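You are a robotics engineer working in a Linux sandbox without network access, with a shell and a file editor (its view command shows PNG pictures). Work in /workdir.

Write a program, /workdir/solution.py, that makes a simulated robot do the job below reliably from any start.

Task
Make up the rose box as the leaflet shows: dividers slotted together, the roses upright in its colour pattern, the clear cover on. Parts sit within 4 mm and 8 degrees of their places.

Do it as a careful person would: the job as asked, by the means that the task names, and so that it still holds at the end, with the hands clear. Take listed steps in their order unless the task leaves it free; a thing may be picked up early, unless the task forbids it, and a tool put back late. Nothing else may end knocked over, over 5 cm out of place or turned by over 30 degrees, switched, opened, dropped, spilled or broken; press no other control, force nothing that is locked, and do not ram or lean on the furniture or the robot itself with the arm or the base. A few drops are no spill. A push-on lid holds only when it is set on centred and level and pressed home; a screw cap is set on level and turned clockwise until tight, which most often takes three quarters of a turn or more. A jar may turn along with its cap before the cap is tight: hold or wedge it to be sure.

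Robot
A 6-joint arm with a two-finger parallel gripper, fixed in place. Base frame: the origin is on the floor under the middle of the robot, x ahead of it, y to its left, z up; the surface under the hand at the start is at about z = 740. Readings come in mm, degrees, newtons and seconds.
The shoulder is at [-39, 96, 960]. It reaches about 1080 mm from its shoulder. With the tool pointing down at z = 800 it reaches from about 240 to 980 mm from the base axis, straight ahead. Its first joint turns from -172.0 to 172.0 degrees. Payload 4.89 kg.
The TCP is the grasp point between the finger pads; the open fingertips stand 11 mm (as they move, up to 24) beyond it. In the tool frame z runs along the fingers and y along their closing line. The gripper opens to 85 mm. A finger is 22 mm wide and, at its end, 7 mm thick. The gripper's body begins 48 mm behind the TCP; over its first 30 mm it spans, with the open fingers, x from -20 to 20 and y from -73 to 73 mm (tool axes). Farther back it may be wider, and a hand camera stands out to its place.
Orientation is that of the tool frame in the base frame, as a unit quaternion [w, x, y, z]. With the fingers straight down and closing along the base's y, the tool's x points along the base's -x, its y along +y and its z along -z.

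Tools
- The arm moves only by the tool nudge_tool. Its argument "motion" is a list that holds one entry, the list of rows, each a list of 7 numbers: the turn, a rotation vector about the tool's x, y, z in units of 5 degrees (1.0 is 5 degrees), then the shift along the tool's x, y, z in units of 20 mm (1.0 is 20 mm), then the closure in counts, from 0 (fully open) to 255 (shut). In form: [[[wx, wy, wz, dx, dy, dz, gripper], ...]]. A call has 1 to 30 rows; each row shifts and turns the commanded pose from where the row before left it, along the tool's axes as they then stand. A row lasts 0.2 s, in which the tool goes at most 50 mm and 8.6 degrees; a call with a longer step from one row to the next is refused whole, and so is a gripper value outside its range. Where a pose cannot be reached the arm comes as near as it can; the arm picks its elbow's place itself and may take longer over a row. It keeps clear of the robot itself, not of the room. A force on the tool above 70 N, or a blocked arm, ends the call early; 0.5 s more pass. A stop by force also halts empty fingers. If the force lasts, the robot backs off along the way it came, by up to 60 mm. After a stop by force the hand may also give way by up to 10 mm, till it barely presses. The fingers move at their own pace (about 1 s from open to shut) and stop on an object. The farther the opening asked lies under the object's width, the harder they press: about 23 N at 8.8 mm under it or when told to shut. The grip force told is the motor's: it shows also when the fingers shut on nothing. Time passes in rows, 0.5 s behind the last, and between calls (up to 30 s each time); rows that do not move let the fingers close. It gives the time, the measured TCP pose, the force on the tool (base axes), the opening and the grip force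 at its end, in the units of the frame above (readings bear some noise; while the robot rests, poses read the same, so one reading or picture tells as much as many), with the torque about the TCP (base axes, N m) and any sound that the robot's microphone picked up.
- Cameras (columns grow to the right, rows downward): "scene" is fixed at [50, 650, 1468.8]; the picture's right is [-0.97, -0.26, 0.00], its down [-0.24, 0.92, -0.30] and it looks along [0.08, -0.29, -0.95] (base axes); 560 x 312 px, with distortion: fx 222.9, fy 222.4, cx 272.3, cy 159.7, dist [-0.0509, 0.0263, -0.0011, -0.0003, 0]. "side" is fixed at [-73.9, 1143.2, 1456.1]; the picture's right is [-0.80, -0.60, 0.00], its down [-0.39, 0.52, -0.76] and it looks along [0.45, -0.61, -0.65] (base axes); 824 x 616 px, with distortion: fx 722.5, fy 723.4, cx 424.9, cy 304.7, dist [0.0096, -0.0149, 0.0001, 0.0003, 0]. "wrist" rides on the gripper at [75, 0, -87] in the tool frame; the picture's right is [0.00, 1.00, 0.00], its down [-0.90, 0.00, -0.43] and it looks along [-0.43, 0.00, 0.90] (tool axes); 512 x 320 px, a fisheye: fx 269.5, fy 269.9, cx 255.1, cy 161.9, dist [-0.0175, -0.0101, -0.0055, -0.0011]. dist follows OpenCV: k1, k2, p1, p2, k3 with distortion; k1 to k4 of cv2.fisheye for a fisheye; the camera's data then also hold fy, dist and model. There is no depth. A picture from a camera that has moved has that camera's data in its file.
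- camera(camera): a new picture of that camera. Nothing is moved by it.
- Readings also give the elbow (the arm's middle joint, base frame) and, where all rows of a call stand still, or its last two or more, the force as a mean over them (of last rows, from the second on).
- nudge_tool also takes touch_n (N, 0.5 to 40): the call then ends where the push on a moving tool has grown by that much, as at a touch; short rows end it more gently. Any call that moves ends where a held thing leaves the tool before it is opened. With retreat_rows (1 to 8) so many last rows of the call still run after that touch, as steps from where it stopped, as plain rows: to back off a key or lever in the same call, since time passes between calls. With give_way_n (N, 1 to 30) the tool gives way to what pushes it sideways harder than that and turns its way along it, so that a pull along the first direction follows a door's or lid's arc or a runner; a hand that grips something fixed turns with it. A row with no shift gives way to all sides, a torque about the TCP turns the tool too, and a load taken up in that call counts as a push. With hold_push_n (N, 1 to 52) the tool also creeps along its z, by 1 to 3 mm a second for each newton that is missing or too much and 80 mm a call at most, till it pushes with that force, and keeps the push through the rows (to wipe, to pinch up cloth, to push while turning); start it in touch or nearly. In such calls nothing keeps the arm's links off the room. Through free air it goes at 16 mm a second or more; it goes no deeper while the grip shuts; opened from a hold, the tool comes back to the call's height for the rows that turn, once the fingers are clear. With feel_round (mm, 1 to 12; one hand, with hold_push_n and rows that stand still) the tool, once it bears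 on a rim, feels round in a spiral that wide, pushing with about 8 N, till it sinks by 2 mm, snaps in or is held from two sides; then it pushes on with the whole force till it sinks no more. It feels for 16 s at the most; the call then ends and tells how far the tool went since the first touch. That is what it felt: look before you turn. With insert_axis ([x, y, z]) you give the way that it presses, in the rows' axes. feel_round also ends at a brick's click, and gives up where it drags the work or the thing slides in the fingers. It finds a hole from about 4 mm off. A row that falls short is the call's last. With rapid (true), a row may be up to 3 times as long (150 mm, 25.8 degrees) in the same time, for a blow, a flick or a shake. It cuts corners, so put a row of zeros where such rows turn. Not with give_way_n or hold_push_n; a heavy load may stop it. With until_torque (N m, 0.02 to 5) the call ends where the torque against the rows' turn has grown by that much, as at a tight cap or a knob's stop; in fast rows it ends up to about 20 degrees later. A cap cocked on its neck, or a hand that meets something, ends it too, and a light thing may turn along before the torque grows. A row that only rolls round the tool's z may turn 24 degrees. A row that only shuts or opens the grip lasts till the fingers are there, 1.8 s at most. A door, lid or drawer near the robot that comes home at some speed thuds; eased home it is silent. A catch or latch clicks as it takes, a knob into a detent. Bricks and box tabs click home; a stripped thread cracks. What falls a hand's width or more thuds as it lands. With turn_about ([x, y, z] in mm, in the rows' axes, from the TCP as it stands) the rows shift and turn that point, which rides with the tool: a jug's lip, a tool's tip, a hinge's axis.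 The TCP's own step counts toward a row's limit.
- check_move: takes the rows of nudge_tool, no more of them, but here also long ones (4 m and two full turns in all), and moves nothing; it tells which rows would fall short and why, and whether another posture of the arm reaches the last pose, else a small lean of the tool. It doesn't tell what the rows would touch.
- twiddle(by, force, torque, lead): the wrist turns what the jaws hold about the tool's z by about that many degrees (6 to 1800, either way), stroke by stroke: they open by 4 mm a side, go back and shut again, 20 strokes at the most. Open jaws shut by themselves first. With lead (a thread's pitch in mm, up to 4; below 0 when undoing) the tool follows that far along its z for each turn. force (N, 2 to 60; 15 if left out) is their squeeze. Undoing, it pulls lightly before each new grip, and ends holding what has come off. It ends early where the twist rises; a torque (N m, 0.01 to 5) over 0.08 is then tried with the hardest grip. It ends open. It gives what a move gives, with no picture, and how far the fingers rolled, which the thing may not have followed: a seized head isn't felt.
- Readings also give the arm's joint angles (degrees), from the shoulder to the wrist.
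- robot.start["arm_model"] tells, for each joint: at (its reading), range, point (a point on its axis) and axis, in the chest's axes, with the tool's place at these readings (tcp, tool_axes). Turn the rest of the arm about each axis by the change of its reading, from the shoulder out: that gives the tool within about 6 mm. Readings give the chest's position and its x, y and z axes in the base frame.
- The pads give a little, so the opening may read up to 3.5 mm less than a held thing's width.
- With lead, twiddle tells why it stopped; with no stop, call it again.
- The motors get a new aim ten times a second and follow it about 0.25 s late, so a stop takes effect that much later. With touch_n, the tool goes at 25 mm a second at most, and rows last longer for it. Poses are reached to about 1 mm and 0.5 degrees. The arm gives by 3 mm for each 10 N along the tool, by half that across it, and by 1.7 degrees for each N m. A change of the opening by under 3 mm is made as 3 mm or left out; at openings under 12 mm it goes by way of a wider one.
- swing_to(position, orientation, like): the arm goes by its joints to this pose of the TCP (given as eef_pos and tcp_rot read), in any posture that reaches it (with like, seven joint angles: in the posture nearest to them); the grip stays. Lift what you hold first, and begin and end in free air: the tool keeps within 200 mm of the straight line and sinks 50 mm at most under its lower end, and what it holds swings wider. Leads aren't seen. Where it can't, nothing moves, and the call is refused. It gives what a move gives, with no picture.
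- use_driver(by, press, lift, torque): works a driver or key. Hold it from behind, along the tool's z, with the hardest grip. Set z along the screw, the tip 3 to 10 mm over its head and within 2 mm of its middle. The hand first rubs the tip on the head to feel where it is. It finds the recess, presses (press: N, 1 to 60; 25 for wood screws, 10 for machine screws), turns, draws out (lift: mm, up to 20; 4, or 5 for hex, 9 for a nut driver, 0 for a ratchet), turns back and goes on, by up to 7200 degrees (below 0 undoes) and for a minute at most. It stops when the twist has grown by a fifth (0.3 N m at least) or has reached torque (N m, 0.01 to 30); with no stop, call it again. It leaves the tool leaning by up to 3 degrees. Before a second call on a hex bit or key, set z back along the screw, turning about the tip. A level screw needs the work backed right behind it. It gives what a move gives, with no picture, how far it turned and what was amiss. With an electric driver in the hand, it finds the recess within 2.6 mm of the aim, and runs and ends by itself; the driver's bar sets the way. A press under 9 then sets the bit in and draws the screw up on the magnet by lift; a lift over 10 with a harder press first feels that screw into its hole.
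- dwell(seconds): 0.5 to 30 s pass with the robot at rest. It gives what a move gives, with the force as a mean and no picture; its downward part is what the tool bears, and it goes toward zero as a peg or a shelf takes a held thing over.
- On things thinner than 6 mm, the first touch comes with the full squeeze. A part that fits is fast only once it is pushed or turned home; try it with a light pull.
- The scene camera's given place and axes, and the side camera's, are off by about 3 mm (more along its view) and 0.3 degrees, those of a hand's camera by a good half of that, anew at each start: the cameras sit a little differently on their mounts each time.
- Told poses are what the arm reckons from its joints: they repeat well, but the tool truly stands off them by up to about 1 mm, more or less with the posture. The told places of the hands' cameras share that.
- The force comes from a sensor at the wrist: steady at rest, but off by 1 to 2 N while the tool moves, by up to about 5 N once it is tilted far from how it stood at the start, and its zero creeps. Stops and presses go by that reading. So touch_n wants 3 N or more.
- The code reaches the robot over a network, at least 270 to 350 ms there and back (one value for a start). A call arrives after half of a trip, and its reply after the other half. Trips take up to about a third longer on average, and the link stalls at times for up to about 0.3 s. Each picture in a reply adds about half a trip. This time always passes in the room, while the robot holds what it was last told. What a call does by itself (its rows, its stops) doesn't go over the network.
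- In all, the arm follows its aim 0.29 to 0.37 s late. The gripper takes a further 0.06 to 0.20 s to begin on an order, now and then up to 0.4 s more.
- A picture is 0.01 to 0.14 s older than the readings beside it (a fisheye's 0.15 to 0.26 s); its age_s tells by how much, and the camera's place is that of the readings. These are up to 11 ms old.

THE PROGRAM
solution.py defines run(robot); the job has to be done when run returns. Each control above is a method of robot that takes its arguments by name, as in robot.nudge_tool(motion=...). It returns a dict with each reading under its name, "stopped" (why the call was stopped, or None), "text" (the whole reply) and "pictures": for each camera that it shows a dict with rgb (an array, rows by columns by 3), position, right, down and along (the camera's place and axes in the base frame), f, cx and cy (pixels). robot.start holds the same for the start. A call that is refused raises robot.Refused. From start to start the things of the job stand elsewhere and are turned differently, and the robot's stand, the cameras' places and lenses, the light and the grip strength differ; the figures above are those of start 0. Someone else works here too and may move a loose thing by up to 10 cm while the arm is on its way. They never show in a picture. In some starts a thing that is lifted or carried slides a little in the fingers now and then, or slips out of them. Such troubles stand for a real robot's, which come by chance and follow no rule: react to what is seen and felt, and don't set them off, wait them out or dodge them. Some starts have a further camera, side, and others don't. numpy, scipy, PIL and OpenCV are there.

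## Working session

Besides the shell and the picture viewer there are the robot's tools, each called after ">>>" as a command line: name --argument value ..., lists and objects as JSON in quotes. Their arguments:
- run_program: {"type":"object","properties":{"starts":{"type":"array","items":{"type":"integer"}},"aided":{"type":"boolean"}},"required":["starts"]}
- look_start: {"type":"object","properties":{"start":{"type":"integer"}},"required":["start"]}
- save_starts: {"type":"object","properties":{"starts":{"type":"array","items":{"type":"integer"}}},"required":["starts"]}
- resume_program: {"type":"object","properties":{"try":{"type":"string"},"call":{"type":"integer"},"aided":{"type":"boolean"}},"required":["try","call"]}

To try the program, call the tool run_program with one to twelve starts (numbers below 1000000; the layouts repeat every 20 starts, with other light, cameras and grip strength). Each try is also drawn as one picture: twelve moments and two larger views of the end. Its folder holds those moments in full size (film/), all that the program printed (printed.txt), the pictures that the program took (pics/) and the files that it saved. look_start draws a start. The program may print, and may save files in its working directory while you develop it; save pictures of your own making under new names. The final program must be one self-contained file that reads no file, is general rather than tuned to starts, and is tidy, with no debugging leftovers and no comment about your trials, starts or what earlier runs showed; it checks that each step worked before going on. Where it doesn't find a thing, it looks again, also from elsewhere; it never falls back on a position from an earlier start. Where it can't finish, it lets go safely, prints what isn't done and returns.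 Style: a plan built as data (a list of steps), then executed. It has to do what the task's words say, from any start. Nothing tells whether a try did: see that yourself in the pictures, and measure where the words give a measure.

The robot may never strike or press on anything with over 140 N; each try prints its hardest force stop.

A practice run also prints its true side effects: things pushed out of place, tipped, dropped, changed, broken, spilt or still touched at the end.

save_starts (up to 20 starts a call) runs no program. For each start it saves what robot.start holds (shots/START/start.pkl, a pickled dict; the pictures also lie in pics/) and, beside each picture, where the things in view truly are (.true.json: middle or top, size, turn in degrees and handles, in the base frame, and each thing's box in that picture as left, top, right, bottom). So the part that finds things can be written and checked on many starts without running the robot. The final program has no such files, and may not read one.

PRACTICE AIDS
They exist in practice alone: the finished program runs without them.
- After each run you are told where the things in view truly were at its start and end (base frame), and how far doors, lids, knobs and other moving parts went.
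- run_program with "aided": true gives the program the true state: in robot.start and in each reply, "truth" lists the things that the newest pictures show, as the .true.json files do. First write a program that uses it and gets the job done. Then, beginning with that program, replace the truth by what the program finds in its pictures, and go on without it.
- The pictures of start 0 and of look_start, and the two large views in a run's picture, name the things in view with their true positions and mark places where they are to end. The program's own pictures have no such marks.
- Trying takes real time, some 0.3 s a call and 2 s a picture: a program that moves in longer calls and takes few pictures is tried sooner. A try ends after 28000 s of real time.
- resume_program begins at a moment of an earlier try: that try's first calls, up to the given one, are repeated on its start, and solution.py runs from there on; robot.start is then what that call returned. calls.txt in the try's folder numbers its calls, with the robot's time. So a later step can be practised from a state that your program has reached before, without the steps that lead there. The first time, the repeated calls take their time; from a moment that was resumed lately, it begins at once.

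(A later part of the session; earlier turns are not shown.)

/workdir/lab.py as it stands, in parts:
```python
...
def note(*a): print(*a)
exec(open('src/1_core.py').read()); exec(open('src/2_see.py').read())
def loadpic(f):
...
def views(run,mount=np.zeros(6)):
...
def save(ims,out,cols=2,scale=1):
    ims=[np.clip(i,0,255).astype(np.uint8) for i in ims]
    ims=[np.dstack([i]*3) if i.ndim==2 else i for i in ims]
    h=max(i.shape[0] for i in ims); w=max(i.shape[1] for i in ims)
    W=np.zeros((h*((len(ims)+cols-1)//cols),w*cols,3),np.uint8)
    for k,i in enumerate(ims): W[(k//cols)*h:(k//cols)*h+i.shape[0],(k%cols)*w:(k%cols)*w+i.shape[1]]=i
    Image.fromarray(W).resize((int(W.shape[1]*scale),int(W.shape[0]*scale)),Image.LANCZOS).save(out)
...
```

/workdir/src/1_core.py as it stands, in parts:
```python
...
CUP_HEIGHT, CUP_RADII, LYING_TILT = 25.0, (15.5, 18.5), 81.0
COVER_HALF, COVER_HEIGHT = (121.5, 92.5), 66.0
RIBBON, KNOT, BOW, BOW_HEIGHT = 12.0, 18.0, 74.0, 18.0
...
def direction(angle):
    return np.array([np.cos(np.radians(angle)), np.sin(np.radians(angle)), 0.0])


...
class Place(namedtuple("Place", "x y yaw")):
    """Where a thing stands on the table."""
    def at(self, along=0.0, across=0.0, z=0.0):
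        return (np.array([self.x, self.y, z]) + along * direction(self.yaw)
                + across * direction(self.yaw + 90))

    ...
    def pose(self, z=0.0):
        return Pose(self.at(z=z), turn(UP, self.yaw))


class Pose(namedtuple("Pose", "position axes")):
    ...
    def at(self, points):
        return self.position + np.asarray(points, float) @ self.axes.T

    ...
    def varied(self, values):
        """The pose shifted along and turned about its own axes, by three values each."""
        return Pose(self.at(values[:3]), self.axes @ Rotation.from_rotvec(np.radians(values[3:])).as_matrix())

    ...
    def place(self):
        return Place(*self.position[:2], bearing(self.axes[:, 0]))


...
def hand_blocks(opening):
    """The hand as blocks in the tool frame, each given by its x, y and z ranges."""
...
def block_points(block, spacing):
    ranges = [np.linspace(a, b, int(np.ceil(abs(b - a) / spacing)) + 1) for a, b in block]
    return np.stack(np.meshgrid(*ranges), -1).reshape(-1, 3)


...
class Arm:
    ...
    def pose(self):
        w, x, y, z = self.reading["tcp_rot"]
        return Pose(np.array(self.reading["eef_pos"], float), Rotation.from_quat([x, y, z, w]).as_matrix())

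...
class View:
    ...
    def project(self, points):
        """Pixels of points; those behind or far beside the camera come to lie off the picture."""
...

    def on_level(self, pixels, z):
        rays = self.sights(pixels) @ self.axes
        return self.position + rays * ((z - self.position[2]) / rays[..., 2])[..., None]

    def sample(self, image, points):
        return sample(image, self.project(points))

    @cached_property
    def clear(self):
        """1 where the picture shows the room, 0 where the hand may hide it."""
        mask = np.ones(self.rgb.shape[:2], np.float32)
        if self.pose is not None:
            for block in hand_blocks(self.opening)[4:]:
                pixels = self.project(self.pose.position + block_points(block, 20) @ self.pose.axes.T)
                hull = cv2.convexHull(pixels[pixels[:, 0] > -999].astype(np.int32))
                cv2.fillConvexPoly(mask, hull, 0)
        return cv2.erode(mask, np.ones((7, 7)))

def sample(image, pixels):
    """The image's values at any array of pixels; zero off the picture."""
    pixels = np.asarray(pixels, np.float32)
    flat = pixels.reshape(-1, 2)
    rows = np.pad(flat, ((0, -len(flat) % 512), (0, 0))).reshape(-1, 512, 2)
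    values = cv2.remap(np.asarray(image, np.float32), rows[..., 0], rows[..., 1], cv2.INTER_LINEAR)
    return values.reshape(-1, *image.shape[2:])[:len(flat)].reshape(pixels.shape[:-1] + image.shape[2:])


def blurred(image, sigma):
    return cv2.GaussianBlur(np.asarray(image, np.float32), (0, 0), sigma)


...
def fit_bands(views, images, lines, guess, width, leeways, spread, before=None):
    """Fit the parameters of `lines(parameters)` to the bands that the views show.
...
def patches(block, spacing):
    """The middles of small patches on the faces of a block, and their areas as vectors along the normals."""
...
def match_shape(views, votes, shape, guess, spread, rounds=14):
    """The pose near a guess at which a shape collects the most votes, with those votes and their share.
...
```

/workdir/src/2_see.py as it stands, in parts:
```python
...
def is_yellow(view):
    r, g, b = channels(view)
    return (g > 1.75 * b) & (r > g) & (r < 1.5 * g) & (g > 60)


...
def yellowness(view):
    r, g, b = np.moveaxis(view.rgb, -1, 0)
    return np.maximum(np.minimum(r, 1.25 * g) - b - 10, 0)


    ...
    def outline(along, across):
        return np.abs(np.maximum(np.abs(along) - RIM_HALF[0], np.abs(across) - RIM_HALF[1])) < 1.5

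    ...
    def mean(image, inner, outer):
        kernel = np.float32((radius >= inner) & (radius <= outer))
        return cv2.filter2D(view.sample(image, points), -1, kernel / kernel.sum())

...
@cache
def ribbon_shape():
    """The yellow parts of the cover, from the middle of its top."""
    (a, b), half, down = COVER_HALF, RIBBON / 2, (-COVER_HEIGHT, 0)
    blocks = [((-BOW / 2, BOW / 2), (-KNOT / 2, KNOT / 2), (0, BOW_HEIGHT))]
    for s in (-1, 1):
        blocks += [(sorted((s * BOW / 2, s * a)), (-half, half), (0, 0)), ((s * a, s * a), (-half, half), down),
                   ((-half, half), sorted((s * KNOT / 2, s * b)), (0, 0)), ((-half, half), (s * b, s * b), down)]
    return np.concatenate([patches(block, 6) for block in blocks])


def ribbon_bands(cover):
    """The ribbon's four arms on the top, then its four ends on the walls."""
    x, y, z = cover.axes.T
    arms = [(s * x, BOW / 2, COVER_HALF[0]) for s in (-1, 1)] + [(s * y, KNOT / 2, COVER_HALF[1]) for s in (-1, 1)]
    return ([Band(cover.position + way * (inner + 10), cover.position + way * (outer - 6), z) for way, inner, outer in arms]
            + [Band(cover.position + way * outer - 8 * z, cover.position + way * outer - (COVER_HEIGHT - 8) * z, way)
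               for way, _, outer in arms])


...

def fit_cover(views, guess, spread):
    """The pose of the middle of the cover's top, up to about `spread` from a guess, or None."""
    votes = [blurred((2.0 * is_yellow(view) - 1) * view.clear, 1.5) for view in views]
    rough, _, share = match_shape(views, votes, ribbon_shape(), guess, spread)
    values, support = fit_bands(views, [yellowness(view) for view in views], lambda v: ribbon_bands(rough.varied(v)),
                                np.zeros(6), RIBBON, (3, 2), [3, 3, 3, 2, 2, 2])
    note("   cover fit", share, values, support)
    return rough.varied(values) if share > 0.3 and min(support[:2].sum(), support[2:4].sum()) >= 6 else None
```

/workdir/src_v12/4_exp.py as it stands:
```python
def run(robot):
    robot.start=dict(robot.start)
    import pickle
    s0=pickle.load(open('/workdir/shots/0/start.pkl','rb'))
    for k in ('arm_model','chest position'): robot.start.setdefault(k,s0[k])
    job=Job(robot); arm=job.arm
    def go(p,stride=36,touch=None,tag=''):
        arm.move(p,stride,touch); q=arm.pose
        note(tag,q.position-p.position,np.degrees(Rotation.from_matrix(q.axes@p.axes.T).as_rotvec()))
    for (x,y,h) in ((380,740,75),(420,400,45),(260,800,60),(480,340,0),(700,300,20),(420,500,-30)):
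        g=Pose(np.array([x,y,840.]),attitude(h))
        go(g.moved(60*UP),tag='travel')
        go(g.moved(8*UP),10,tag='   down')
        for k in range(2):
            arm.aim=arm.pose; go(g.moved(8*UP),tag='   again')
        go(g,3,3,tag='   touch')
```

```bash
cd /workdir && cat > t32.py <<'E'
from lab import *
import time
cases=[(30,(384,386),(1061.0,-167.4,126.00),815,0),(30,(425,427),(773.6,29.4,132.00),821,0),(25,(362,364),(558.7,-821.9,93),815,0),(26,(407,409),(703.2,-823.5,81),815,0),
(47,(360,362),(453.2,90.1,126),815,0),(47,(375,377),(424.1,424.9,90),821,0),(43,(407,409),(432.1,111.7,60),815,0),(21,(507,509),(1095.4,-94.1,153),815,0),(21,(522,524),(846.1,106.4,135),821,0),
(30,(392,),(817.4,-7.4,134.71),898.72,1),(47,(368,),(424.5,365.3,269.51),897.13,1),(43,(415,),(420.7,365.9,90.03),897.09,1),(21,(515,),(877.7,74.1,134.33),898.52,1)]
V={}
ims=[]
for s,ns,pl,top,held in cases:
    if s not in V: V[s]={v.log['n']:v for v in views(f'013_start{s}')}
    vs=[V[s][n] for n in ns]
    t=time.time()
    g=Place(*pl).pose(top)
    f=fit_cover(vs,g,[3,3,2,3,3,2] if held else [6,6,10,8,8,4])
    if f is None: print(s,ns,'none'); continue
    print(s,ns,f.position,'yaw %.2f'%f.place.yaw,'tilt',np.degrees(g.axes.T@f.axes[:,2])[:2],'t %.1f'%(time.time()-t))
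    if held or s==30:
        v=vs[0]; im=np.ascontiguousarray(np.clip(v.rgb*1.2,0,255).astype(np.uint8)); im=cv2.resize(im,None,fx=2,fy=2)
        for b in ribbon_bands(f):
            p=v.project(np.linspace(b.start,b.end,12))*2+0.5
            for q in p:
                if q[0]>0: cv2.circle(im,tuple(np.int32(q)),2,(255,0,0),-1)
        ims.append(im)
save(ims,'v/a.png',2,0.8)
E
python3 t32.py
```

```text
   cover fit 0.8074991130507505 [-0.05  0.27 -0.23  1.01  0.05 -0.2 ] [34 34 32 32 10 16  2 18]
30 (384, 386) [1059.9  -169.12  815.55] yaw 125.00 tilt [ 0.26 -0.6 ] t 1.0
   cover fit 0.7933171730234971 [-0.03 -0.2  -0.73 -0.32 -0.69 -0.14] [34 34 32 32  1  1  0  0]
30 (425, 427) [772.83  30.89 820.43] yaw 132.72 tilt [-0.09 -0.22] t 1.0
   cover fit 0.8408566996973506 [-0.4  -0.2  -1.38 -0.61 -0.79  0.18] [34 34 31 32  8  6  7  5]
25 (362, 364) [ 558.8  -823.49  814.72] yaw 92.94 tilt [-1.93  2.7 ] t 1.0
   cover fit 0.7207165742556374 [ 0.38  0.11 -0.02 -0.24 -0.83  0.41] [34 34 31 32  1 16 10 13]
26 (407, 409) [ 702.8  -822.83  815.16] yaw 81.24 tilt [-0.7   0.49] t 1.0
   cover fit 0.6790554483797971 [ 0.08 -0.23 -0.54 -0.13 -0.16  0.06] [32 33 32 32  3  3  7  8]
47 (360, 362) [453.29  91.71 814.95] yaw 124.47 tilt [ 0.26 -0.08] t 0.9
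   cover fit 0.8289675436734438 [ 0.11 -0.01 -1.3   0.01 -0.09  0.05] [34 34 32 32  0  0  2  1]
47 (375, 377) [425.04 424.89 819.61] yaw 89.92 tilt [ 0.15 -0.13] t 0.9
   cover fit 0.8413321799627173 [ 0.09 -0.01 -0.89  0.42 -0.3  -0.01] [34 34 32 32  6  1  3  3]
43 (407, 409) [432.32 111.68 816.25] yaw 58.74 tilt [ 0.24 -0.13] t 1.0
   cover fit 0.6334002833122953 [-0.11  0.24 -0.28  0.26 -0.29 -0.03] [32 34 32 32 19 12  8 21]
21 (507, 509) [1092.79  -96.23  815.35] yaw 154.20 tilt [ 0.13 -0.59] t 1.0
   cover fit 0.5701837614944835 [ 0.04 -0.2  -0.3  -0.97 -0.76 -0.11] [34 34 32 32  2  1  0  0]
21 (522, 524) [845.98 106.89 818.92] yaw 134.75 tilt [-0.39 -0.27] t 1.0
   cover fit 0.06781515471550759 [-0.06 -0.16  0.15 -0.91  0.05  1.81] [ 0  7 16 16  0  0  0  0]
30 (392,) none
   cover fit 0.6511692358415068 [ 1.49  0.38  2.83  0.02 -0.55  0.14] [14 11 16 15 10  0  9  9]
47 (368,) [424.22 363.25 899.67] yaw -90.57 tilt [-0.48 -0.05] t 0.6
   cover fit 0.5151473744324196 [-0.52  0.06  0.9  -0.04 -3.75  0.06] [11 15 15 15  0 11  9  9]
43 (415,) [421.65 364.83 898.26] yaw 89.94 tilt [ 0.2  -0.04] t 0.6
   cover fit 0.6764784539930876 [ 3.49  0.05  0.86  0.32 13.16 -0.69] [ 4  0 16 16  0  0 12 12]
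21 (515,) none
```

View /workdir/v/a.png

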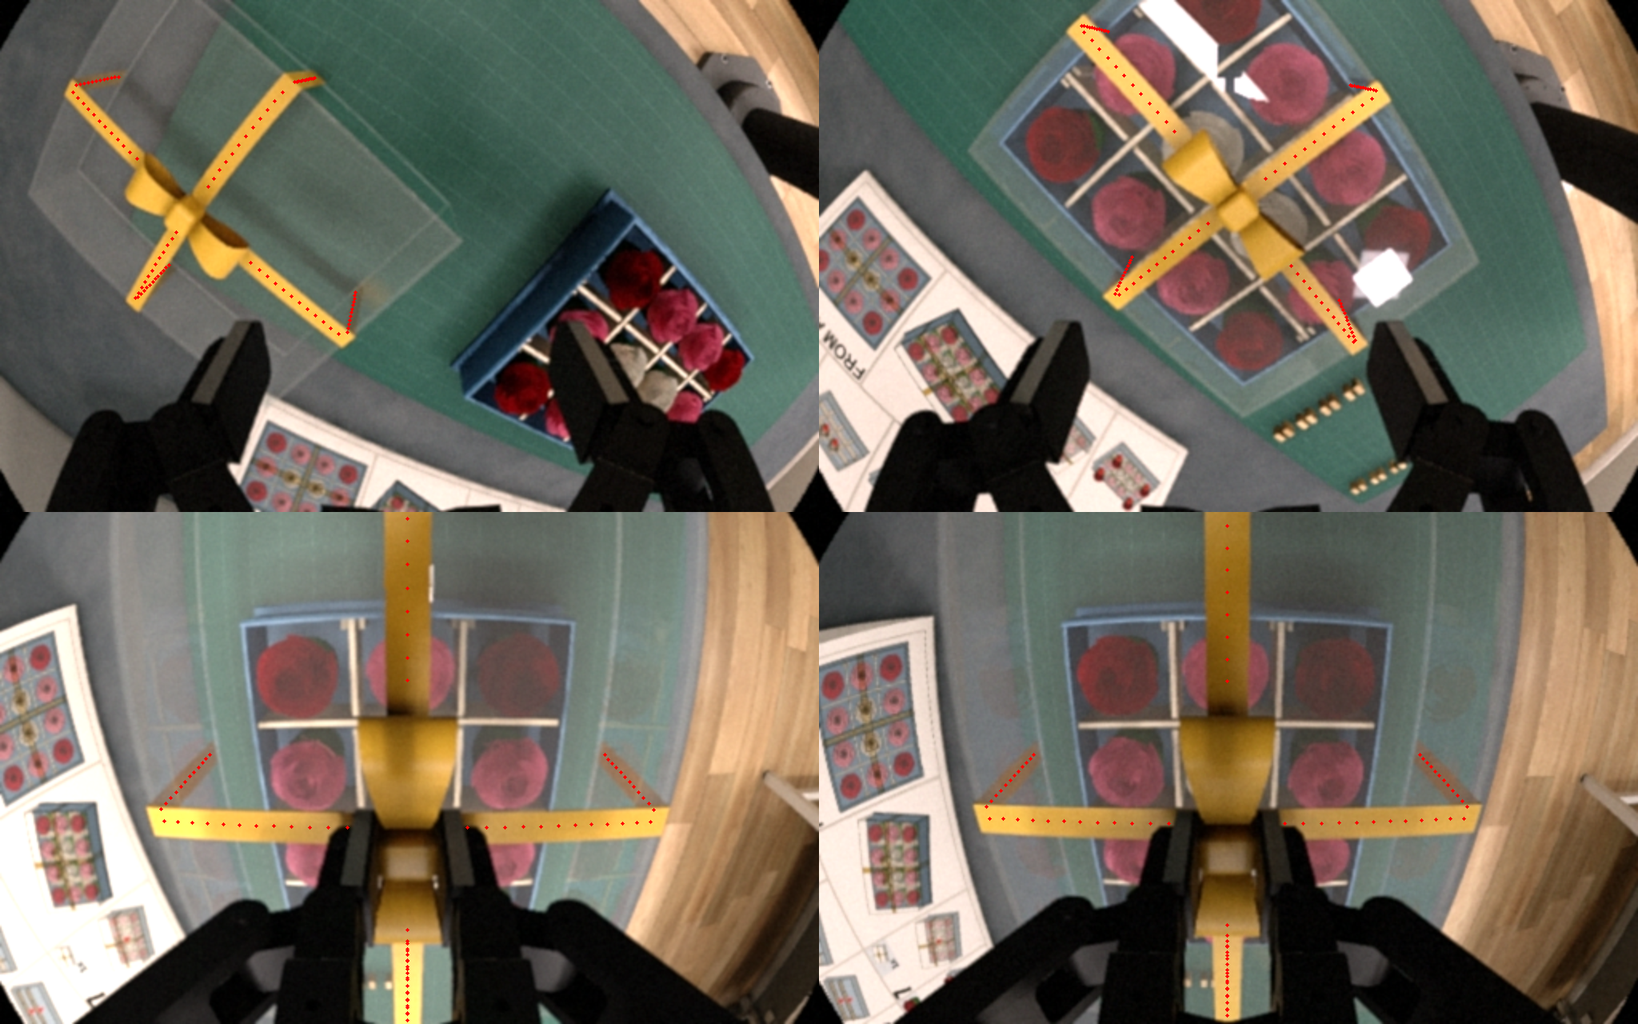

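```bash
cd /workdir && cat > t33.py <<'E'
from lab import *
cases=[(30,392,(817.4,-7.4,134.71),898.72),(21,515,(877.7,74.1,134.33),898.52)]
ims=[]
for s,n,pl,top in cases:
    v={v.log['n']:v for v in views(f'013_start{s}')}[n]
    f=Place(*pl).pose(top)
    im=np.ascontiguousarray(np.clip(v.rgb*1.2,0,255).astype(np.uint8)); im=cv2.resize(im,None,fx=2,fy=2)
    for b in ribbon_bands(f):
        p=v.project(np.linspace(b.start,b.end,12))*2+0.5
        for q in p:
            if q[0]>0: cv2.circle(im,tuple(np.int32(q)),2,(255,0,0),-1)
    ims.append(im); ims.append(cv2.resize(np.uint8(is_yellow(v)*200+55*v.clear),None,fx=2,fy=2))
save(ims,'v/a.png',2,0.7)
E
python3 t33.py; grep "#38[6-9]\|#39[0-4]" runs/013_start30/dev.txt | cut -c1-170
```

```text
   #386 picture wrist
   #387 t 691.10 [1054.5, -161.0, 874.8] F [0.5, -0.5, 0.1] M [0.18, 0.04, 0.08] w 48.40 0.10   
   #388 t 693.50 [1054.3, -160.9, 844.6] F [0.6, -0.5, 0.2] M [0.18, 0.06, 0.05] w 48.40 0.10 {'touch_n': 4}  
   #389 t 695.50 [1054.2, -160.8, 844.1] F [-0.7, -1.0, -0.2] M [0.21, -0.04, 0.07] w 17.90 26.50   
   #390 t 697.20 [1054.3, -160.9, 869.3] F [0.1, -0.4, -1.8] M [0.22, 0.04, 0.07] w 17.90 26.90   
   #391 t 700.60 [810.1, -0.3, 927.7] F [0.6, -1.0, -2.1] M [0.28, 0.1, 0.09] w 17.90 26.50   
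   #392 picture wrist
   #393 t 703.10 [770.9, 37.2, 928.4] F [0.3, -0.7, -2.7] M [0.21, 0.02, 0.1] w 17.90 26.30   
   #394 t 705.70 [770.8, 37.4, 893.8] F [0.4, -0.6, -2.0] M [0.22, 0.09, 0.09] w 17.90 26.70 {'touch_n': 6}  
```

View /workdir/v/a.png

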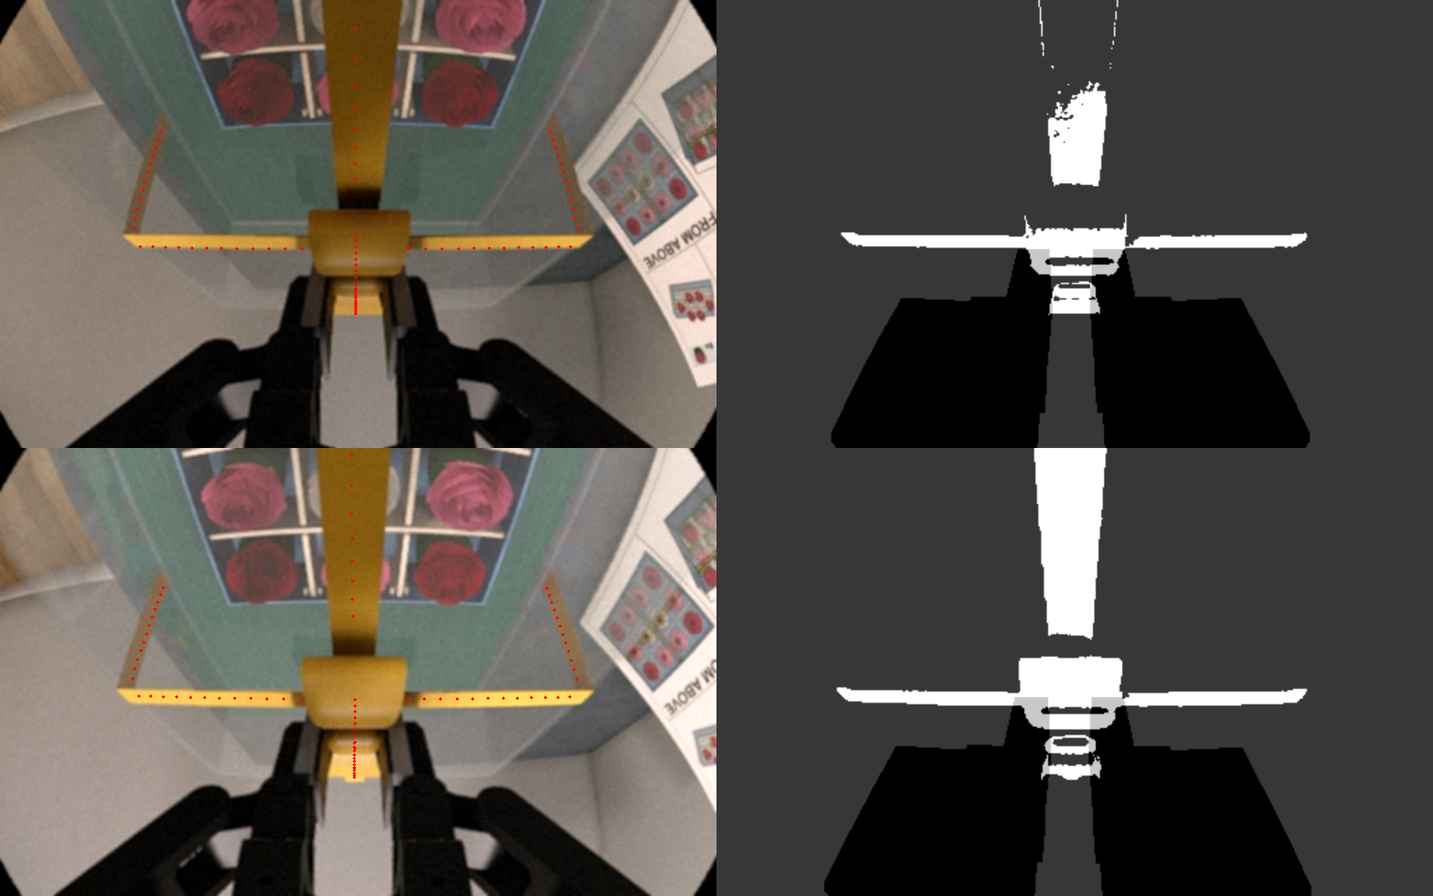

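```bash
cd /workdir && python3 - <<'E'
import re
s=open('src/2_see.py').read()
a=s.index('@cache\ndef ribbon_shape'); b=s.index('def ribbon_bands')
s=s[:a]+'''BOW_BLOCK = ((-BOW / 2, BOW / 2), (-KNOT / 2, KNOT / 2), (0, BOW_HEIGHT))


@cache
def ribbon_shape():
    """The bow and the ribbon on the cover's top, from the middle of that."""
    (a, b), strip = COVER_HALF, (-RIBBON / 2, RIBBON / 2)
    blocks = [BOW_BLOCK]
    for s in (-1, 1):
        blocks += [(sorted((s * BOW / 2, s * a)), strip, (0, 0)), (strip, sorted((s * KNOT / 2, s * b)), (0, 0))]
    return np.concatenate([patches(block, 6) for block in blocks])


'''+s[b:]
a=s.index('def fit_cover')
s=s[:a]+'''def match_cover(views, guess):
    """Roughly the pose of the cover's top about a guess, however it is tilted, or None."""
    votes = [blurred((2.0 * is_yellow(view) - 1) * view.clear, 1.5) for view in views]
    pose, _, share = match_shape(views, votes, ribbon_shape(), guess, [8, 8, 15, 10, 10, 5])
    note("   cover match", share)
    return pose if share > 0.3 else None


def fit_cover(views, guess):
    """The pose of the middle of the cover's top, within some mm of a guess, or None."""
    images = [np.where(view.clear > view.outline(guess, BOW_BLOCK), yellowness(view), np.nan) for view in views]
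    values, support = fit_bands(views, images, lambda v: ribbon_bands(guess.varied(v)), np.zeros(6), RIBBON,
                                (6, 3, 2), [4, 4, 4, 2, 2, 2])
    note("   cover fit", values, support)
    return guess.varied(values) if min(support[:2].sum(), support[2:4].sum()) >= 6 else None
'''
s=s.replace("return (g > 1.75 * b) & (r > g) & (r < 1.5 * g) & (g > 60)","return (g > 1.75 * b) & (r > g) & (r < 1.75 * g) & (g > 35)")
open('src/2_see.py','w').write(s)
s=open('src/1_core.py').read()
a=s.index('    @cached_property\n    def clear'); b=s.index('def sample(image')
s=s[:a]+'''    def outline(self, pose, *blocks):
        """1 where the picture would show the blocks, given in the frame of a pose."""
        mask = np.zeros(self.rgb.shape[:2], np.float32)
        for block in blocks:
            pixels = self.project(pose.at(block_points(block, 20)))
            pixels = pixels[pixels[:, 0] > -999]
            if len(pixels):
                cv2.fillConvexPoly(mask, cv2.convexHull(np.int32(np.round(pixels))), 1)
        return mask

    @cached_property
    def clear(self):
        """1 where the picture shows the room, 0 where the hand may hide it."""
        blocks = hand_blocks(self.opening)[4:] if self.pose else ()
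        return 1 - cv2.dilate(self.outline(self.pose, *blocks), np.ones((7, 7)))


'''+s[b:]
open('src/1_core.py','w').write(s)
E
cat > t34.py <<'E'
import lab
from lab import *
cases=[(30,(384,386),(1061.0,-167.4,126.00),815,0),(30,(425,427),(773.6,29.4,132.00),821,0),(25,(362,364),(558.7,-821.9,93),815,0),(26,(407,409),(703.2,-823.5,81),815,0),
(47,(360,362),(453.2,90.1,126),815,0),(47,(375,377),(424.1,424.9,90),821,0),(43,(407,409),(432.1,111.7,60),815,0),(21,(507,509),(1095.4,-94.1,153),815,0),(21,(522,524),(846.1,106.4,135),821,0),
(30,(392,),(817.4,-7.4,134.71),898.72,1),(47,(368,),(424.5,365.3,269.51),897.13,1),(43,(415,),(420.7,365.9,90.03),897.09,1),(21,(515,),(877.7,74.1,134.33),898.52,1)]
V={}
for s,ns,pl,top,held in cases:
    if s not in V: V[s]={v.log['n']:v for v in views(f'013_start{s}')}
    vs=[V[s][n] for n in ns]
    g=Place(*pl).pose(top)
    lab.COVER_HALF=(121.5,92.5)
    r=g if held else match_cover(vs,g)
    f=fit_cover(vs,r)
    if f is None: print(s,ns,'none'); continue
    print(s,ns,f.position,'d',g.axes.T@(f.position-g.position),'yaw %.2f'%f.place.yaw,'tilt',np.degrees(g.axes.T@f.axes[:,2])[:2])
    images = [np.where(view.clear > view.outline(f, BOW_BLOCK), yellowness(view), np.nan) for view in vs]
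    def lines(v):
        lab.COVER_HALF=(121.5+v[6],92.5+v[7]); return ribbon_bands((g if held else f).varied(v[:6]))
    val,sup=fit_bands(vs,images,lines,np.zeros(8),RIBBON,(3,2),[4,4,0.02 if held else 4,2,2,2,5,5])
    print('       free size',val,sup[4:])
E
python3 t34.py 2>&1 | grep -v Warn
```

```text
   cover match 0.980137684585586
   cover fit [-0.68 -0.24 -1.03  0.29  0.02 -0.03] [30 34 29 32  9 16  2 18]
30 (384, 386) [1059.86 -169.12  815.58] d [-0.72  1.94  0.58] yaw 125.01 tilt [ 0.24 -0.62]
       free size [-0.07 -0.41 -0.38 -0.71 -0.47  0.25  1.87  1.55] [10 16 12 18]
   cover match 0.9505772505303104
   cover fit [-0.01 -0.14 -0.29 -0.27 -0.82 -0.11] [33 32 32 32  1  0  0  0]
30 (425, 427) [772.83  30.88 820.43] d [ 1.62 -0.41 -0.57] yaw 132.72 tilt [-0.1  -0.21]
       free size [-0.   -0.01  0.02 -0.03 -0.   -0.   -4.53  0.  ] [0 1 0 0]
   cover match 0.9820144792130874
   cover fit [-0.56 -0.04 -1.18  0.26 -0.43 -0.01] [32 34 26 32  8  6  4  6]
25 (362, 364) [ 558.76 -823.45  814.8 ] d [-1.56  0.02 -0.2 ] yaw 92.92 tilt [-1.87  2.59]
       free size [-0.08 -0.06 -0.14 -0.35 -0.01  0.04  2.08  1.94] [8 6 9 4]
   cover match 0.9477711920429306
   cover fit [-1.48 -0.67 -2.5   0.78  1.65 -0.52] [30 24 27 30 12  3  1 13]
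26 (407, 409) [ 702.87 -824.1   813.39] d [-0.64  0.23 -1.61] yaw 80.42 tilt [ 1.41 -0.68]
       free size [ 0.45  0.08  0.75 -0.56 -0.98  0.33  1.95  1.59] [12 15 11 14]
   cover match 0.7706969932553642
   cover fit [ 0.03 -0.24 -0.35 -0.13 -0.31 -0.03] [31 32 32 32  3  3  7  8]
47 (360, 362) [453.28  91.71 814.96] d [ 1.25 -1.01 -0.04] yaw 124.47 tilt [ 0.3 -0.1]
       free size [  0.01  -0.     0.01  -0.05  -0.32  -0.01 -15.93   2.42] [5 3 7 7]
   cover match 0.9810036163486993
   cover fit [ 0.09 -0.03 -1.   -0.04 -0.18  0.01] [30 30 31 31  0  0  2  1]
47 (375, 377) [425.05 424.89 819.6 ] d [-0.01 -0.95 -1.4 ] yaw 89.92 tilt [ 0.14 -0.14]
       free size [ -0.01   0.     0.04  -0.02   0.     0.     0.   -10.38] [0 0 1 0]
   cover match 0.9759788318410568
   cover fit [ 0.02 -0.14  0.1  -0.08  0.21  0.04] [29 29 32 32  4  2  3  3]
43 (407, 409) [432.52 111.55 816.81] d [ 0.07 -0.44  1.81] yaw 58.85 tilt [ 0.78 -0.04]
       free size [ 0.01  0.02  0.01  0.02 -0.01 -0.    2.14  1.19] [2 0 3 4]
   cover match 0.7978565697556745
   cover fit [-0.03  0.31 -0.1   0.38 -0.13 -0.11] [28 34 29 28 18 12 10 14]
21 (507, 509) [1092.89  -96.22  815.22] d [1.27 3.03 0.22] yaw 154.23 tilt [ 0.11 -0.51]
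       free size [-0.46 -0.33 -0.61 -0.58 -0.16  0.1   2.03  1.73] [15 12 18 14]
   cover match 0.7166062329083287
   cover fit [ 0.01 -0.07 -0.17 -0.37 -0.48 -0.06] [33 33 32 32  2  1  0  0]
21 (522, 524) [845.99 106.89 818.92] d [ 0.43 -0.27 -2.08] yaw 134.75 tilt [-0.37 -0.27]
       free size [ 0.01 -0.   -0.02  0.03 -0.03 -0.01 -5.4   0.55] [1 3 0 2]
   cover fit [ 2.3  -0.87 -1.64 -0.15  0.06 -0.03] [ 0 11 15 15  0  0 12 12]
30 (392,) [816.4   -5.16 897.08] d [ 2.3  -0.87 -1.64] yaw 134.68 tilt [0.06 0.15]
       free size [ 0.73 -0.86 -0.   -0.07  0.08  0.02  0.    1.21] [ 0  0 12 12]
   cover fit [ 2.05 -0.27  2.55  0.05 -0.46 -0.08] [12 11 14 14  9  0  9  9]
47 (368,) [424.21 363.25 899.68] d [ 2.05 -0.27  2.55] yaw -90.57 tilt [-0.46 -0.05]
       free size [ 0.39 -0.27  0.    0.05 -0.42 -0.08  0.    2.09] [9 0 9 9]
   cover fit [-1.07 -0.95  1.21  0.07  0.17 -0.08] [11 12 14 14  0 11  9  9]
43 (415,) [421.65 364.83 898.3 ] d [-1.07 -0.95  1.21] yaw 89.95 tilt [ 0.17 -0.07]
       free size [-0.31 -0.96  0.    0.07  0.17 -0.08  0.    0.94] [ 0 10  9  9]
   cover fit [ 3.05 -0.18  1.48 -0.03  0.25 -0.05] [ 1 10 15 15  0  0 12 12]
21 (515,) [875.7   76.41 900.  ] d [ 3.05 -0.18  1.48] yaw 134.28 tilt [0.25 0.03]
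       free size [-0.02 -0.17  0.   -0.02  0.18 -0.06  0.    2.39] [ 0  0 12 12]
```

```bash
cd /workdir && sed -i 's/COVER_HALF, COVER_HEIGHT = (121.5, 92.5), 66.0/COVER_HALF, COVER_HEIGHT = (123.5, 94.2), 66.0/' src/1_core.py && sed -i 's/    lab.COVER_HALF=(121.5,92.5)//; /images = /,$d' t34.py && python3 t34.py 2>&1 | grep -v "Warn\|match\|  cover fit"
```

```text
30 (384, 386) [1060.26 -168.95  815.1 ] d [-0.82  1.51  0.1 ] yaw 125.25 tilt [-0.18  0.13]
30 (425, 427) [772.83  30.89 820.42] d [ 1.62 -0.43 -0.58] yaw 132.72 tilt [-0.13 -0.2 ]
25 (362, 364) [ 558.84 -823.5   814.68] d [-1.61 -0.06 -0.32] yaw 92.97 tilt [-1.94  2.97]
26 (407, 409) [ 702.86 -823.59  814.18] d [-0.14  0.32 -0.82] yaw 80.73 tilt [ 0.47 -0.13]
47 (360, 362) [453.29  91.72 814.94] d [ 1.26 -1.03 -0.06] yaw 124.47 tilt [ 0.05 -0.07]
47 (375, 377) [425.05 424.89 819.58] d [-0.01 -0.95 -1.42] yaw 89.92 tilt [ 0.16 -0.1 ]
43 (407, 409) [432.56 111.5  816.85] d [ 0.06 -0.5   1.85] yaw 58.86 tilt [ 0.93 -0.01]
21 (507, 509) [1093.45  -96.13  814.6 ] d [ 0.81  2.69 -0.4 ] yaw 154.33 tilt [-0.06  0.05]
21 (522, 524) [845.98 106.9  818.92] d [ 0.44 -0.27 -2.08] yaw 134.74 tilt [-0.38 -0.27]
30 (392,) [817.97  -6.73 896.17] d [ 0.07 -0.88 -2.55] yaw 134.68 tilt [0.08 0.16]
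47 (368,) [424.22 364.66 897.54] d [ 0.64 -0.27  0.41] yaw -90.57 tilt [-0.52 -0.05]
43 (415,) [421.67 366.19 896.14] d [ 0.29 -0.97 -0.95] yaw 89.95 tilt [ 0.15 -0.07]
21 (515,) [877.19  74.86 898.96] d [ 0.9  -0.17  0.44] yaw 134.28 tilt [0.23 0.04]
```

```bash
cd /workdir && for r in 012_start0 012_start6 012_start9 012_start15 013_start21 013_start25 013_start26 013_start30 013_start32 013_start36 013_start43 013_start47; do grep -n "left the tool" runs/$r/dev.txt | grep "#" | while IFS=: read n rest; do echo "== $r"; awk -v n=$n 'NR<n && /^STEP/{s=$0} NR>=n-4 && NR<=n && /#[0-9]* t /{l=l"\n"substr($0,1,125)} END{print s l}' runs/$r/dev.txt | sed 's/ M \[[^]]*\]//'; done; done 2>/dev/null | head -120
```

```text
== 013_start21
STEP set a pink rose (pink -29.00 -58.00)
   #171 t 297.40 [613.9, 196.8, 845.8] F [0.9, 0.6, 0.1] w 52.30 0.20   
   #172 t 299.90 [614.7, 196.6, 807.0] F [1.0, 1.0, -0.7] w 52.30 0.00 {'touch_n': 4}  
   #173 t 302.50 [614.7, 196.7, 807.2] F [0.6, 0.7, -0.2] w 36.30 10.40  stopped in row 1: the held thin
== 013_start21
STEP set a pink rose (pink 29.00 -58.00)
   #188 t 326.70 [596.2, 126.9, 845.2] F [0.8, 0.2, -0.6] w 52.30 0.10   
   #189 t 329.30 [596.6, 126.9, 807.8] F [0.6, 0.6, -0.1] w 52.30 0.00 {'touch_n': 4}  
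   #190 t 331.50 [596.6, 126.8, 807.4] F [1.3, 0.6, -0.6] w 41.70 0.00  stopped in row 1: the held thin
== 013_start21
STEP set a pink rose (pink -87.00 0)
   #206 t 357.10 [597.5, 301.4, 846.0] F [0.9, 0.8, -0.6] w 52.30 0.00   
   #207 t 359.70 [596.8, 301.2, 807.5] F [1.4, 0.8, -0.3] w 52.30 0.10 {'touch_n': 4}  
   #208 t 362.00 [596.8, 301.2, 807.0] F [1.1, 0.9, -0.1] w 35.50 10.20  stopped in row 1: the held thin
== 013_start21
STEP set a pink rose (pink -87.00 0)
   #206 t 357.10 [597.5, 301.4, 846.0] F [0.9, 0.8, -0.6] w 52.30 0.00   
   #207 t 359.70 [596.8, 301.2, 807.5] F [1.4, 0.8, -0.3] w 52.30 0.10 {'touch_n': 4}  
   #208 t 362.00 [596.8, 301.2, 807.0] F [1.1, 0.9, -0.1] w 35.50 10.20  stopped in row 1: the held thin
   #209 t 363.40 [596.6, 300.9, 852.2] F [-0.4, 0.5, -1.0] w 32.40 0.20  stopped in row 3: the held th
== 013_start21
STEP set a pink rose (pink -87.00 0)
   #231 t 397.80 [596.8, 300.2, 846.3] F [0.5, -0.3, -0.8] w 52.30 0.00   
   #232 t 400.30 [596.4, 300.2, 806.9] F [0.9, 0.1, -1.1] w 52.30 0.00 {'touch_n': 4}  
   #233 t 402.00 [596.6, 299.9, 807.6] F [0.9, 0.1, 0.7] w 30.40 2.90   
   #234 t 403.60 [597.1, 300.6, 852.5] F [0.5, -0.2, -1.1] w 30.40 2.10   
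   #235 t 406.20 [778.4, 149.0, 893.3] F [1.0, 0.5, -0.8] w 32.40 0.10  stopped in row 10: the held th
== 013_start21
STEP set a pink rose (pink -87.00 0)
   #256 t 440.40 [716.6, 202.1, 845.3] F [0.8, 0.3, -0.5] w 52.30 0.00   
   #257 t 443.00 [716.1, 202.2, 808.3] F [1.0, 0.2, -0.8] w 52.30 0.10 {'touch_n': 4}  
   #258 t 445.10 [716.2, 202.3, 808.0] F [1.3, 0.5, -1.3] w 32.40 1.80  stopped in row 1: the held thin
== 013_start21
STEP set a pink rose (pink 87.00 0)
   #273 t 476.10 [552.7, 258.5, 845.0] F [1.0, 0.8, -0.8] w 52.30 0.20   
   #274 t 478.70 [553.0, 258.4, 807.8] F [1.4, 0.1, -1.2] w 52.30 0.10 {'touch_n': 4}  
   #275 t 481.10 [553.0, 258.4, 807.4] F [1.3, 0.2, -0.2] w 35.50 7.20  stopped in row 1: the held thing
== 013_start21
STEP set a pink rose (pink 87.00 0)
   #273 t 476.10 [552.7, 258.5, 845.0] F [1.0, 0.8, -0.8] w 52.30 0.20   
   #274 t 478.70 [553.0, 258.4, 807.8] F [1.4, 0.1, -1.2] w 52.30 0.10 {'touch_n': 4}  
   #275 t 481.10 [553.0, 258.4, 807.4] F [1.3, 0.2, -0.2] w 35.50 7.20  stopped in row 1: the held thing
   #276 t 482.50 [552.9, 258.5, 852.9] F [1.0, 0.4, -0.7] w 32.00 0.10  stopped in row 3: the held thing
== 013_start21
STEP set a pink rose (pink 87.00 0)
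   #304 t 530.70 [784.2, 167.5, 874.0] F [0.5, 0.5, -0.8] w 32.40 1.30   
   #305 t 533.60 [784.1, 168.2, 824.1] F [1.3, -0.2, -0.6] w 32.40 1.00 {'touch_n': 3.5}  
   #306 t 535.60 [784.3, 168.2, 812.3] F [1.0, 0.2, 1.1] w 32.40 2.20 {'touch_n': 3.5} stopped in row 5:
== 013_start21
STEP set a pink rose (pink 87.00 0)
   #331 t 582.50 [552.4, 259.3, 845.3] F [1.1, 0.8, -0.1] w 52.30 0.10   
   #332 t 585.00 [552.2, 259.3, 807.6] F [0.6, 0.1, -0.3] w 52.30 0.00 {'touch_n': 4}  
   #333 t 587.20 [552.2, 259.4, 807.3] F [0.9, 0.3, -0.3] w 32.80 1.00  stopped in row 1: the held thin
== 013_start21
STEP set a pink rose (pink -29.00 58.00)
   #360 t 634.40 [509.4, 301.6, 845.3] F [0.7, 0.4, -0.9] w 52.30 0.10   
   #361 t 636.90 [508.6, 301.2, 808.0] F [0.5, 0.0, -0.8] w 52.30 0.10 {'touch_n': 4}  
   #362 t 639.40 [508.7, 301.2, 807.9] F [1.3, 0.3, -0.3] w 33.10 1.20  stopped in row 1: the held thin
== 013_start26
STEP slot in a short divider (173.00 0 0)
   #69 t 118.80 [791.7, -182.1, 822.8] F [0.0, 0.2, 0.1] w 16.40 0.10   
   #70 t 121.20 [791.5, -182.3, 793.1] F [-0.1, 0.3, 0.3] w 16.40 0.10 {'touch_n': 4}  
   #71 t 122.80 [791.5, -182.3, 793.0] F [0.3, 0.5, 0.4] w 2.90 19.20   
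   #72 t 124.50 [791.6, -181.9, 827.6] F [0.4, 0.4, 0.0] w 0.00 18.40  stopped in row 4: the held thing
== 013_start26
STEP put the cover on ()
   #448 t 809.00 [653.5, -763.6, 874.8] F [1.0, -0.1, 1.3] w 48.40 0.00   
   #449 t 811.10 [653.3, -763.6, 845.0] F [0.7, -0.2, 1.3] w 48.40 0.10 {'touch_n': 4}  
   #450 t 812.90 [653.3, -763.5, 845.2] F [1.6, -0.6, 1.5] w 17.90 24.20   
   #451 t 814.60 [653.0, -763.8, 870.1] F [0.3, -0.1, 0.5] w 0.00 19.00  stopped in row 4: the held thin
== 013_start36
STEP slot in a short divider (173.00 -58.00 0)
   #91 t 158.00 [331.3, 515.5, 823.3] F [-0.3, 0.3, 1.0] w 16.30 0.00   
   #92 t 160.40 [330.9, 515.2, 792.4] F [0.0, -0.4, 1.2] w 16.30 0.10 {'touch_n': 4}  
   #93 t 162.10 [330.9, 515.4, 792.4] F [0.1, 0.7, 0.9] w 2.70 19.70   
   #94 t 163.80 [330.8, 515.3, 827.9] F [-1.0, 0.1, -0.4] w 2.70 20.20   
   #95 t 165.80 [381.7, 506.8, 879.9] F [-0.7, 0.5, 0.3] w 0.00 17.90  stopped in row 5: the held thi
== 013_start43
STEP set a pink rose (pink -29.00 58.00)
   #245 t 454.70 [363.8, 397.0, 875.1] F [-0.8, 0.5, -0.5] w 32.80 1.90   
   #246 t 457.90 [363.8, 397.2, 824.1] F [-0.2, -0.3, 0.1] w 32.80 1.40 {'touch_n': 3.5}  
   #247 t 460.20 [364.9, 397.3, 813.5] F [-0.7, 0.3, 0.2] w 32.80 2.40 {'touch_n': 3.5} stopped in row 
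== 013_start43
STEP set a red rose (red 87.00 58.00)
   #361 t 679.50 [417.4, 487.0, 900.5] F [-0.2, 0.4, -0.2] w 32.80 1.60   
   #363 t 681.90 [363.6, 513.4, 879.1] F [-0.5, -0.5, -0.4] w 32.80 1.80   
   #364 t 684.30 [363.9, 513.4, 841.2] F [-0.3, -0.3, -0.5] w 32.00 0.00 {'touch_n': 3.5} stopped in ro
```

```bash
cd /workdir && cat src/4_exp.py | head -40; cat runs/013_start47/calls.txt | head -5; grep -n "STEP set a white" runs/013_start47/dev.txt | head -1; awk '/STEP set a white/{exit} /#[0-9]/{l=$0} END{print l}' runs/013_start47/dev.txt | cut -c1-100
```

```text
def rd(arm): return '%.1f/%.1f%s'%(arm.width,arm.grip,'!' if arm.reading['stopped'] else '')
def run(robot):
    job=Job(robot); arm=job.arm; arm.opening=52
    T=[t for t in robot.start['truth'] if 'rose' in t['name']]
    heads=[np.array([*t['centre'][:2],t['centre'][2]+12.]) for t in T]
    ok=[(t,h) for t,h in zip(T,heads) if t['tilt']<5 and abs(t['centre'][2]-777)<2 and 330<apart(h,arm.base)<860]
    ok.sort(key=lambda e:-min(apart(e[1],o) for o in heads if o is not e[1]))
    k=0
    for t,h in ok:
        obs=[rose_obstacle(o) for o in heads if o is not h]
        ps=[rose_pose(h,attitude(arm.outward(h)+by),6) for by in range(-90,91,15)]
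        ps=[p for p in ps if arm.reaches(p) and clearances(p,(41.,53.),obs).min()>2]
        if not ps: continue
        p=ps[len(ps)//2]; x={'r':36,'p':38,'w':40}[t['name'][0]]; k+=1
        out=[]
        try:
            arm.opening=53; arm.travel(p.moved(38*UP),890)
            if arm.move(p,5,4): arm.move(p.moved(45*UP)); k-=1; continue
            for rep in range(5):
                arm.set_opening(x); s=rd(arm)
                for _ in range(4):
                    arm.aim=arm.pose if arm.reading['stopped'] else arm.aim
                    arm.set_opening(*[x]*6); 
                    if not arm.reading['stopped']: break
                    s+='!'
                out.append('| '+s+'>'+rd(arm))
                arm.move(p.moved(40*UP),15)
                if arm.grip<0.25: out.append('(%.1f)'%arm.grip)
                far=Pose(p.position+80*UP+np.array([60,-110,0]),attitude(p.heading-30))
                arm.move(p.moved(60*UP),36,via=[p.moved(80*UP),far])
                arm.move(p,8,4); dz=arm.pose.position[2]-p.position[2]
                if abs(dz)>1.2: out.append('dz%.1f'%dz)
                arm.set_opening(53); arm.aim=arm.pose; arm.move(p.moved(p.axes[:,1]*0.6*(-1)**rep),5)
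        except Setback as e:
            out.append('LOST z%d '%(arm.pose.position[2]-p.position[2])+str(e)[11:30]+rd(arm))
        note('RES',t['name'][0],x,*out)
        arm.set_opening(53); arm.aim=arm.pose; arm.move(arm.aim.at_height(880),20)
        if k==9: break
1 2.5 s nudge_tool
2 2.8 s camera
3 8.2 s nudge_tool
4 8.6 s camera
5 12.2 s nudge_tool
177:STEP set a white rose (white -29.00 0)
   #128 t 236.10 [424.0, 483.0, 841.7] F [0.8, 0.2, 0.0] M [-0.03, 0.07, 0.02] w 0.00 23.50   
```

```bash
cd /workdir && cat runs/013_*/dev.txt | grep "^  grip" | awk '{print $2,$3}' | sort | uniq -c; cat > t35.py <<'E'
from lab import *
import re
for s in (21,25,26,30,43,47):
    V={v.log['n']:v for v in views(f'013_start{s}')}
    L=open(f'runs/013_start{s}/dev.txt').read().split('\n'); res={'red':[],'pink':[],'white':[]}
    for i,l in enumerate(L):
        if l.startswith('STEP check'):
            c=l.split()[3]; cell=[float(x) for x in re.findall(r'-?\d+\.?\d*',l)]
            n=int(re.search(r'#(\d+) picture','\n'.join(L[i:i+4])).group(1)); b=Place(*map(float,re.search(r'box P\((.*)\)','\n'.join(L[i:i+6])).group(1).split(',')))
            v=V[n]; p=b.at(*cell,797)
            disc = np.array([radius * direction(angle) for radius in (4, 9, 13) for angle in range(0, 360, 15)])
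            r,g,bl=v.sample(v.rgb,p+disc).mean(0); res[c].append(((g+bl)/r,r))
    print(s,*[f'{c}: {np.min(x,0)} {np.max(x,0)}' for c,x in res.items()])
E
python3 t35.py
```

```text
     24 0 1
     55 0 5
      1 8 1
21 red: [ 0.06 61.66] [ 0.07 75.45] pink: [  0.6  106.26] [  0.69 124.11] white: [  1.64 114.44] [  1.65 117.78]
25 red: [ 0.05 56.43] [ 0.07 61.58] pink: [  0.5  105.61] [  0.61 119.8 ] white: [ 1.58 98.63] [  1.58 101.88]
26 red: [ 0.05 57.75] [ 0.07 72.17] pink: [  0.63 115.88] [  0.71 129.79] white: [  1.64 114.6 ] [  1.64 119.4 ]
30 red: [ 0.05 61.24] [ 0.08 68.56] pink: [  0.54 113.71] [  0.66 123.59] white: [  1.59 107.08] [  1.59 108.39]
43 red: [ 0.05 50.07] [ 0.07 51.54] pink: [ 0.51 89.85] [ 0.55 97.11] white: [ 1.6  91.31] [ 1.61 98.39]
47 red: [ 0.06 46.04] [ 0.07 56.06] pink: [ 0.49 96.62] [  0.58 106.07] white: [ 1.6  94.56] [  1.6  106.36]
```

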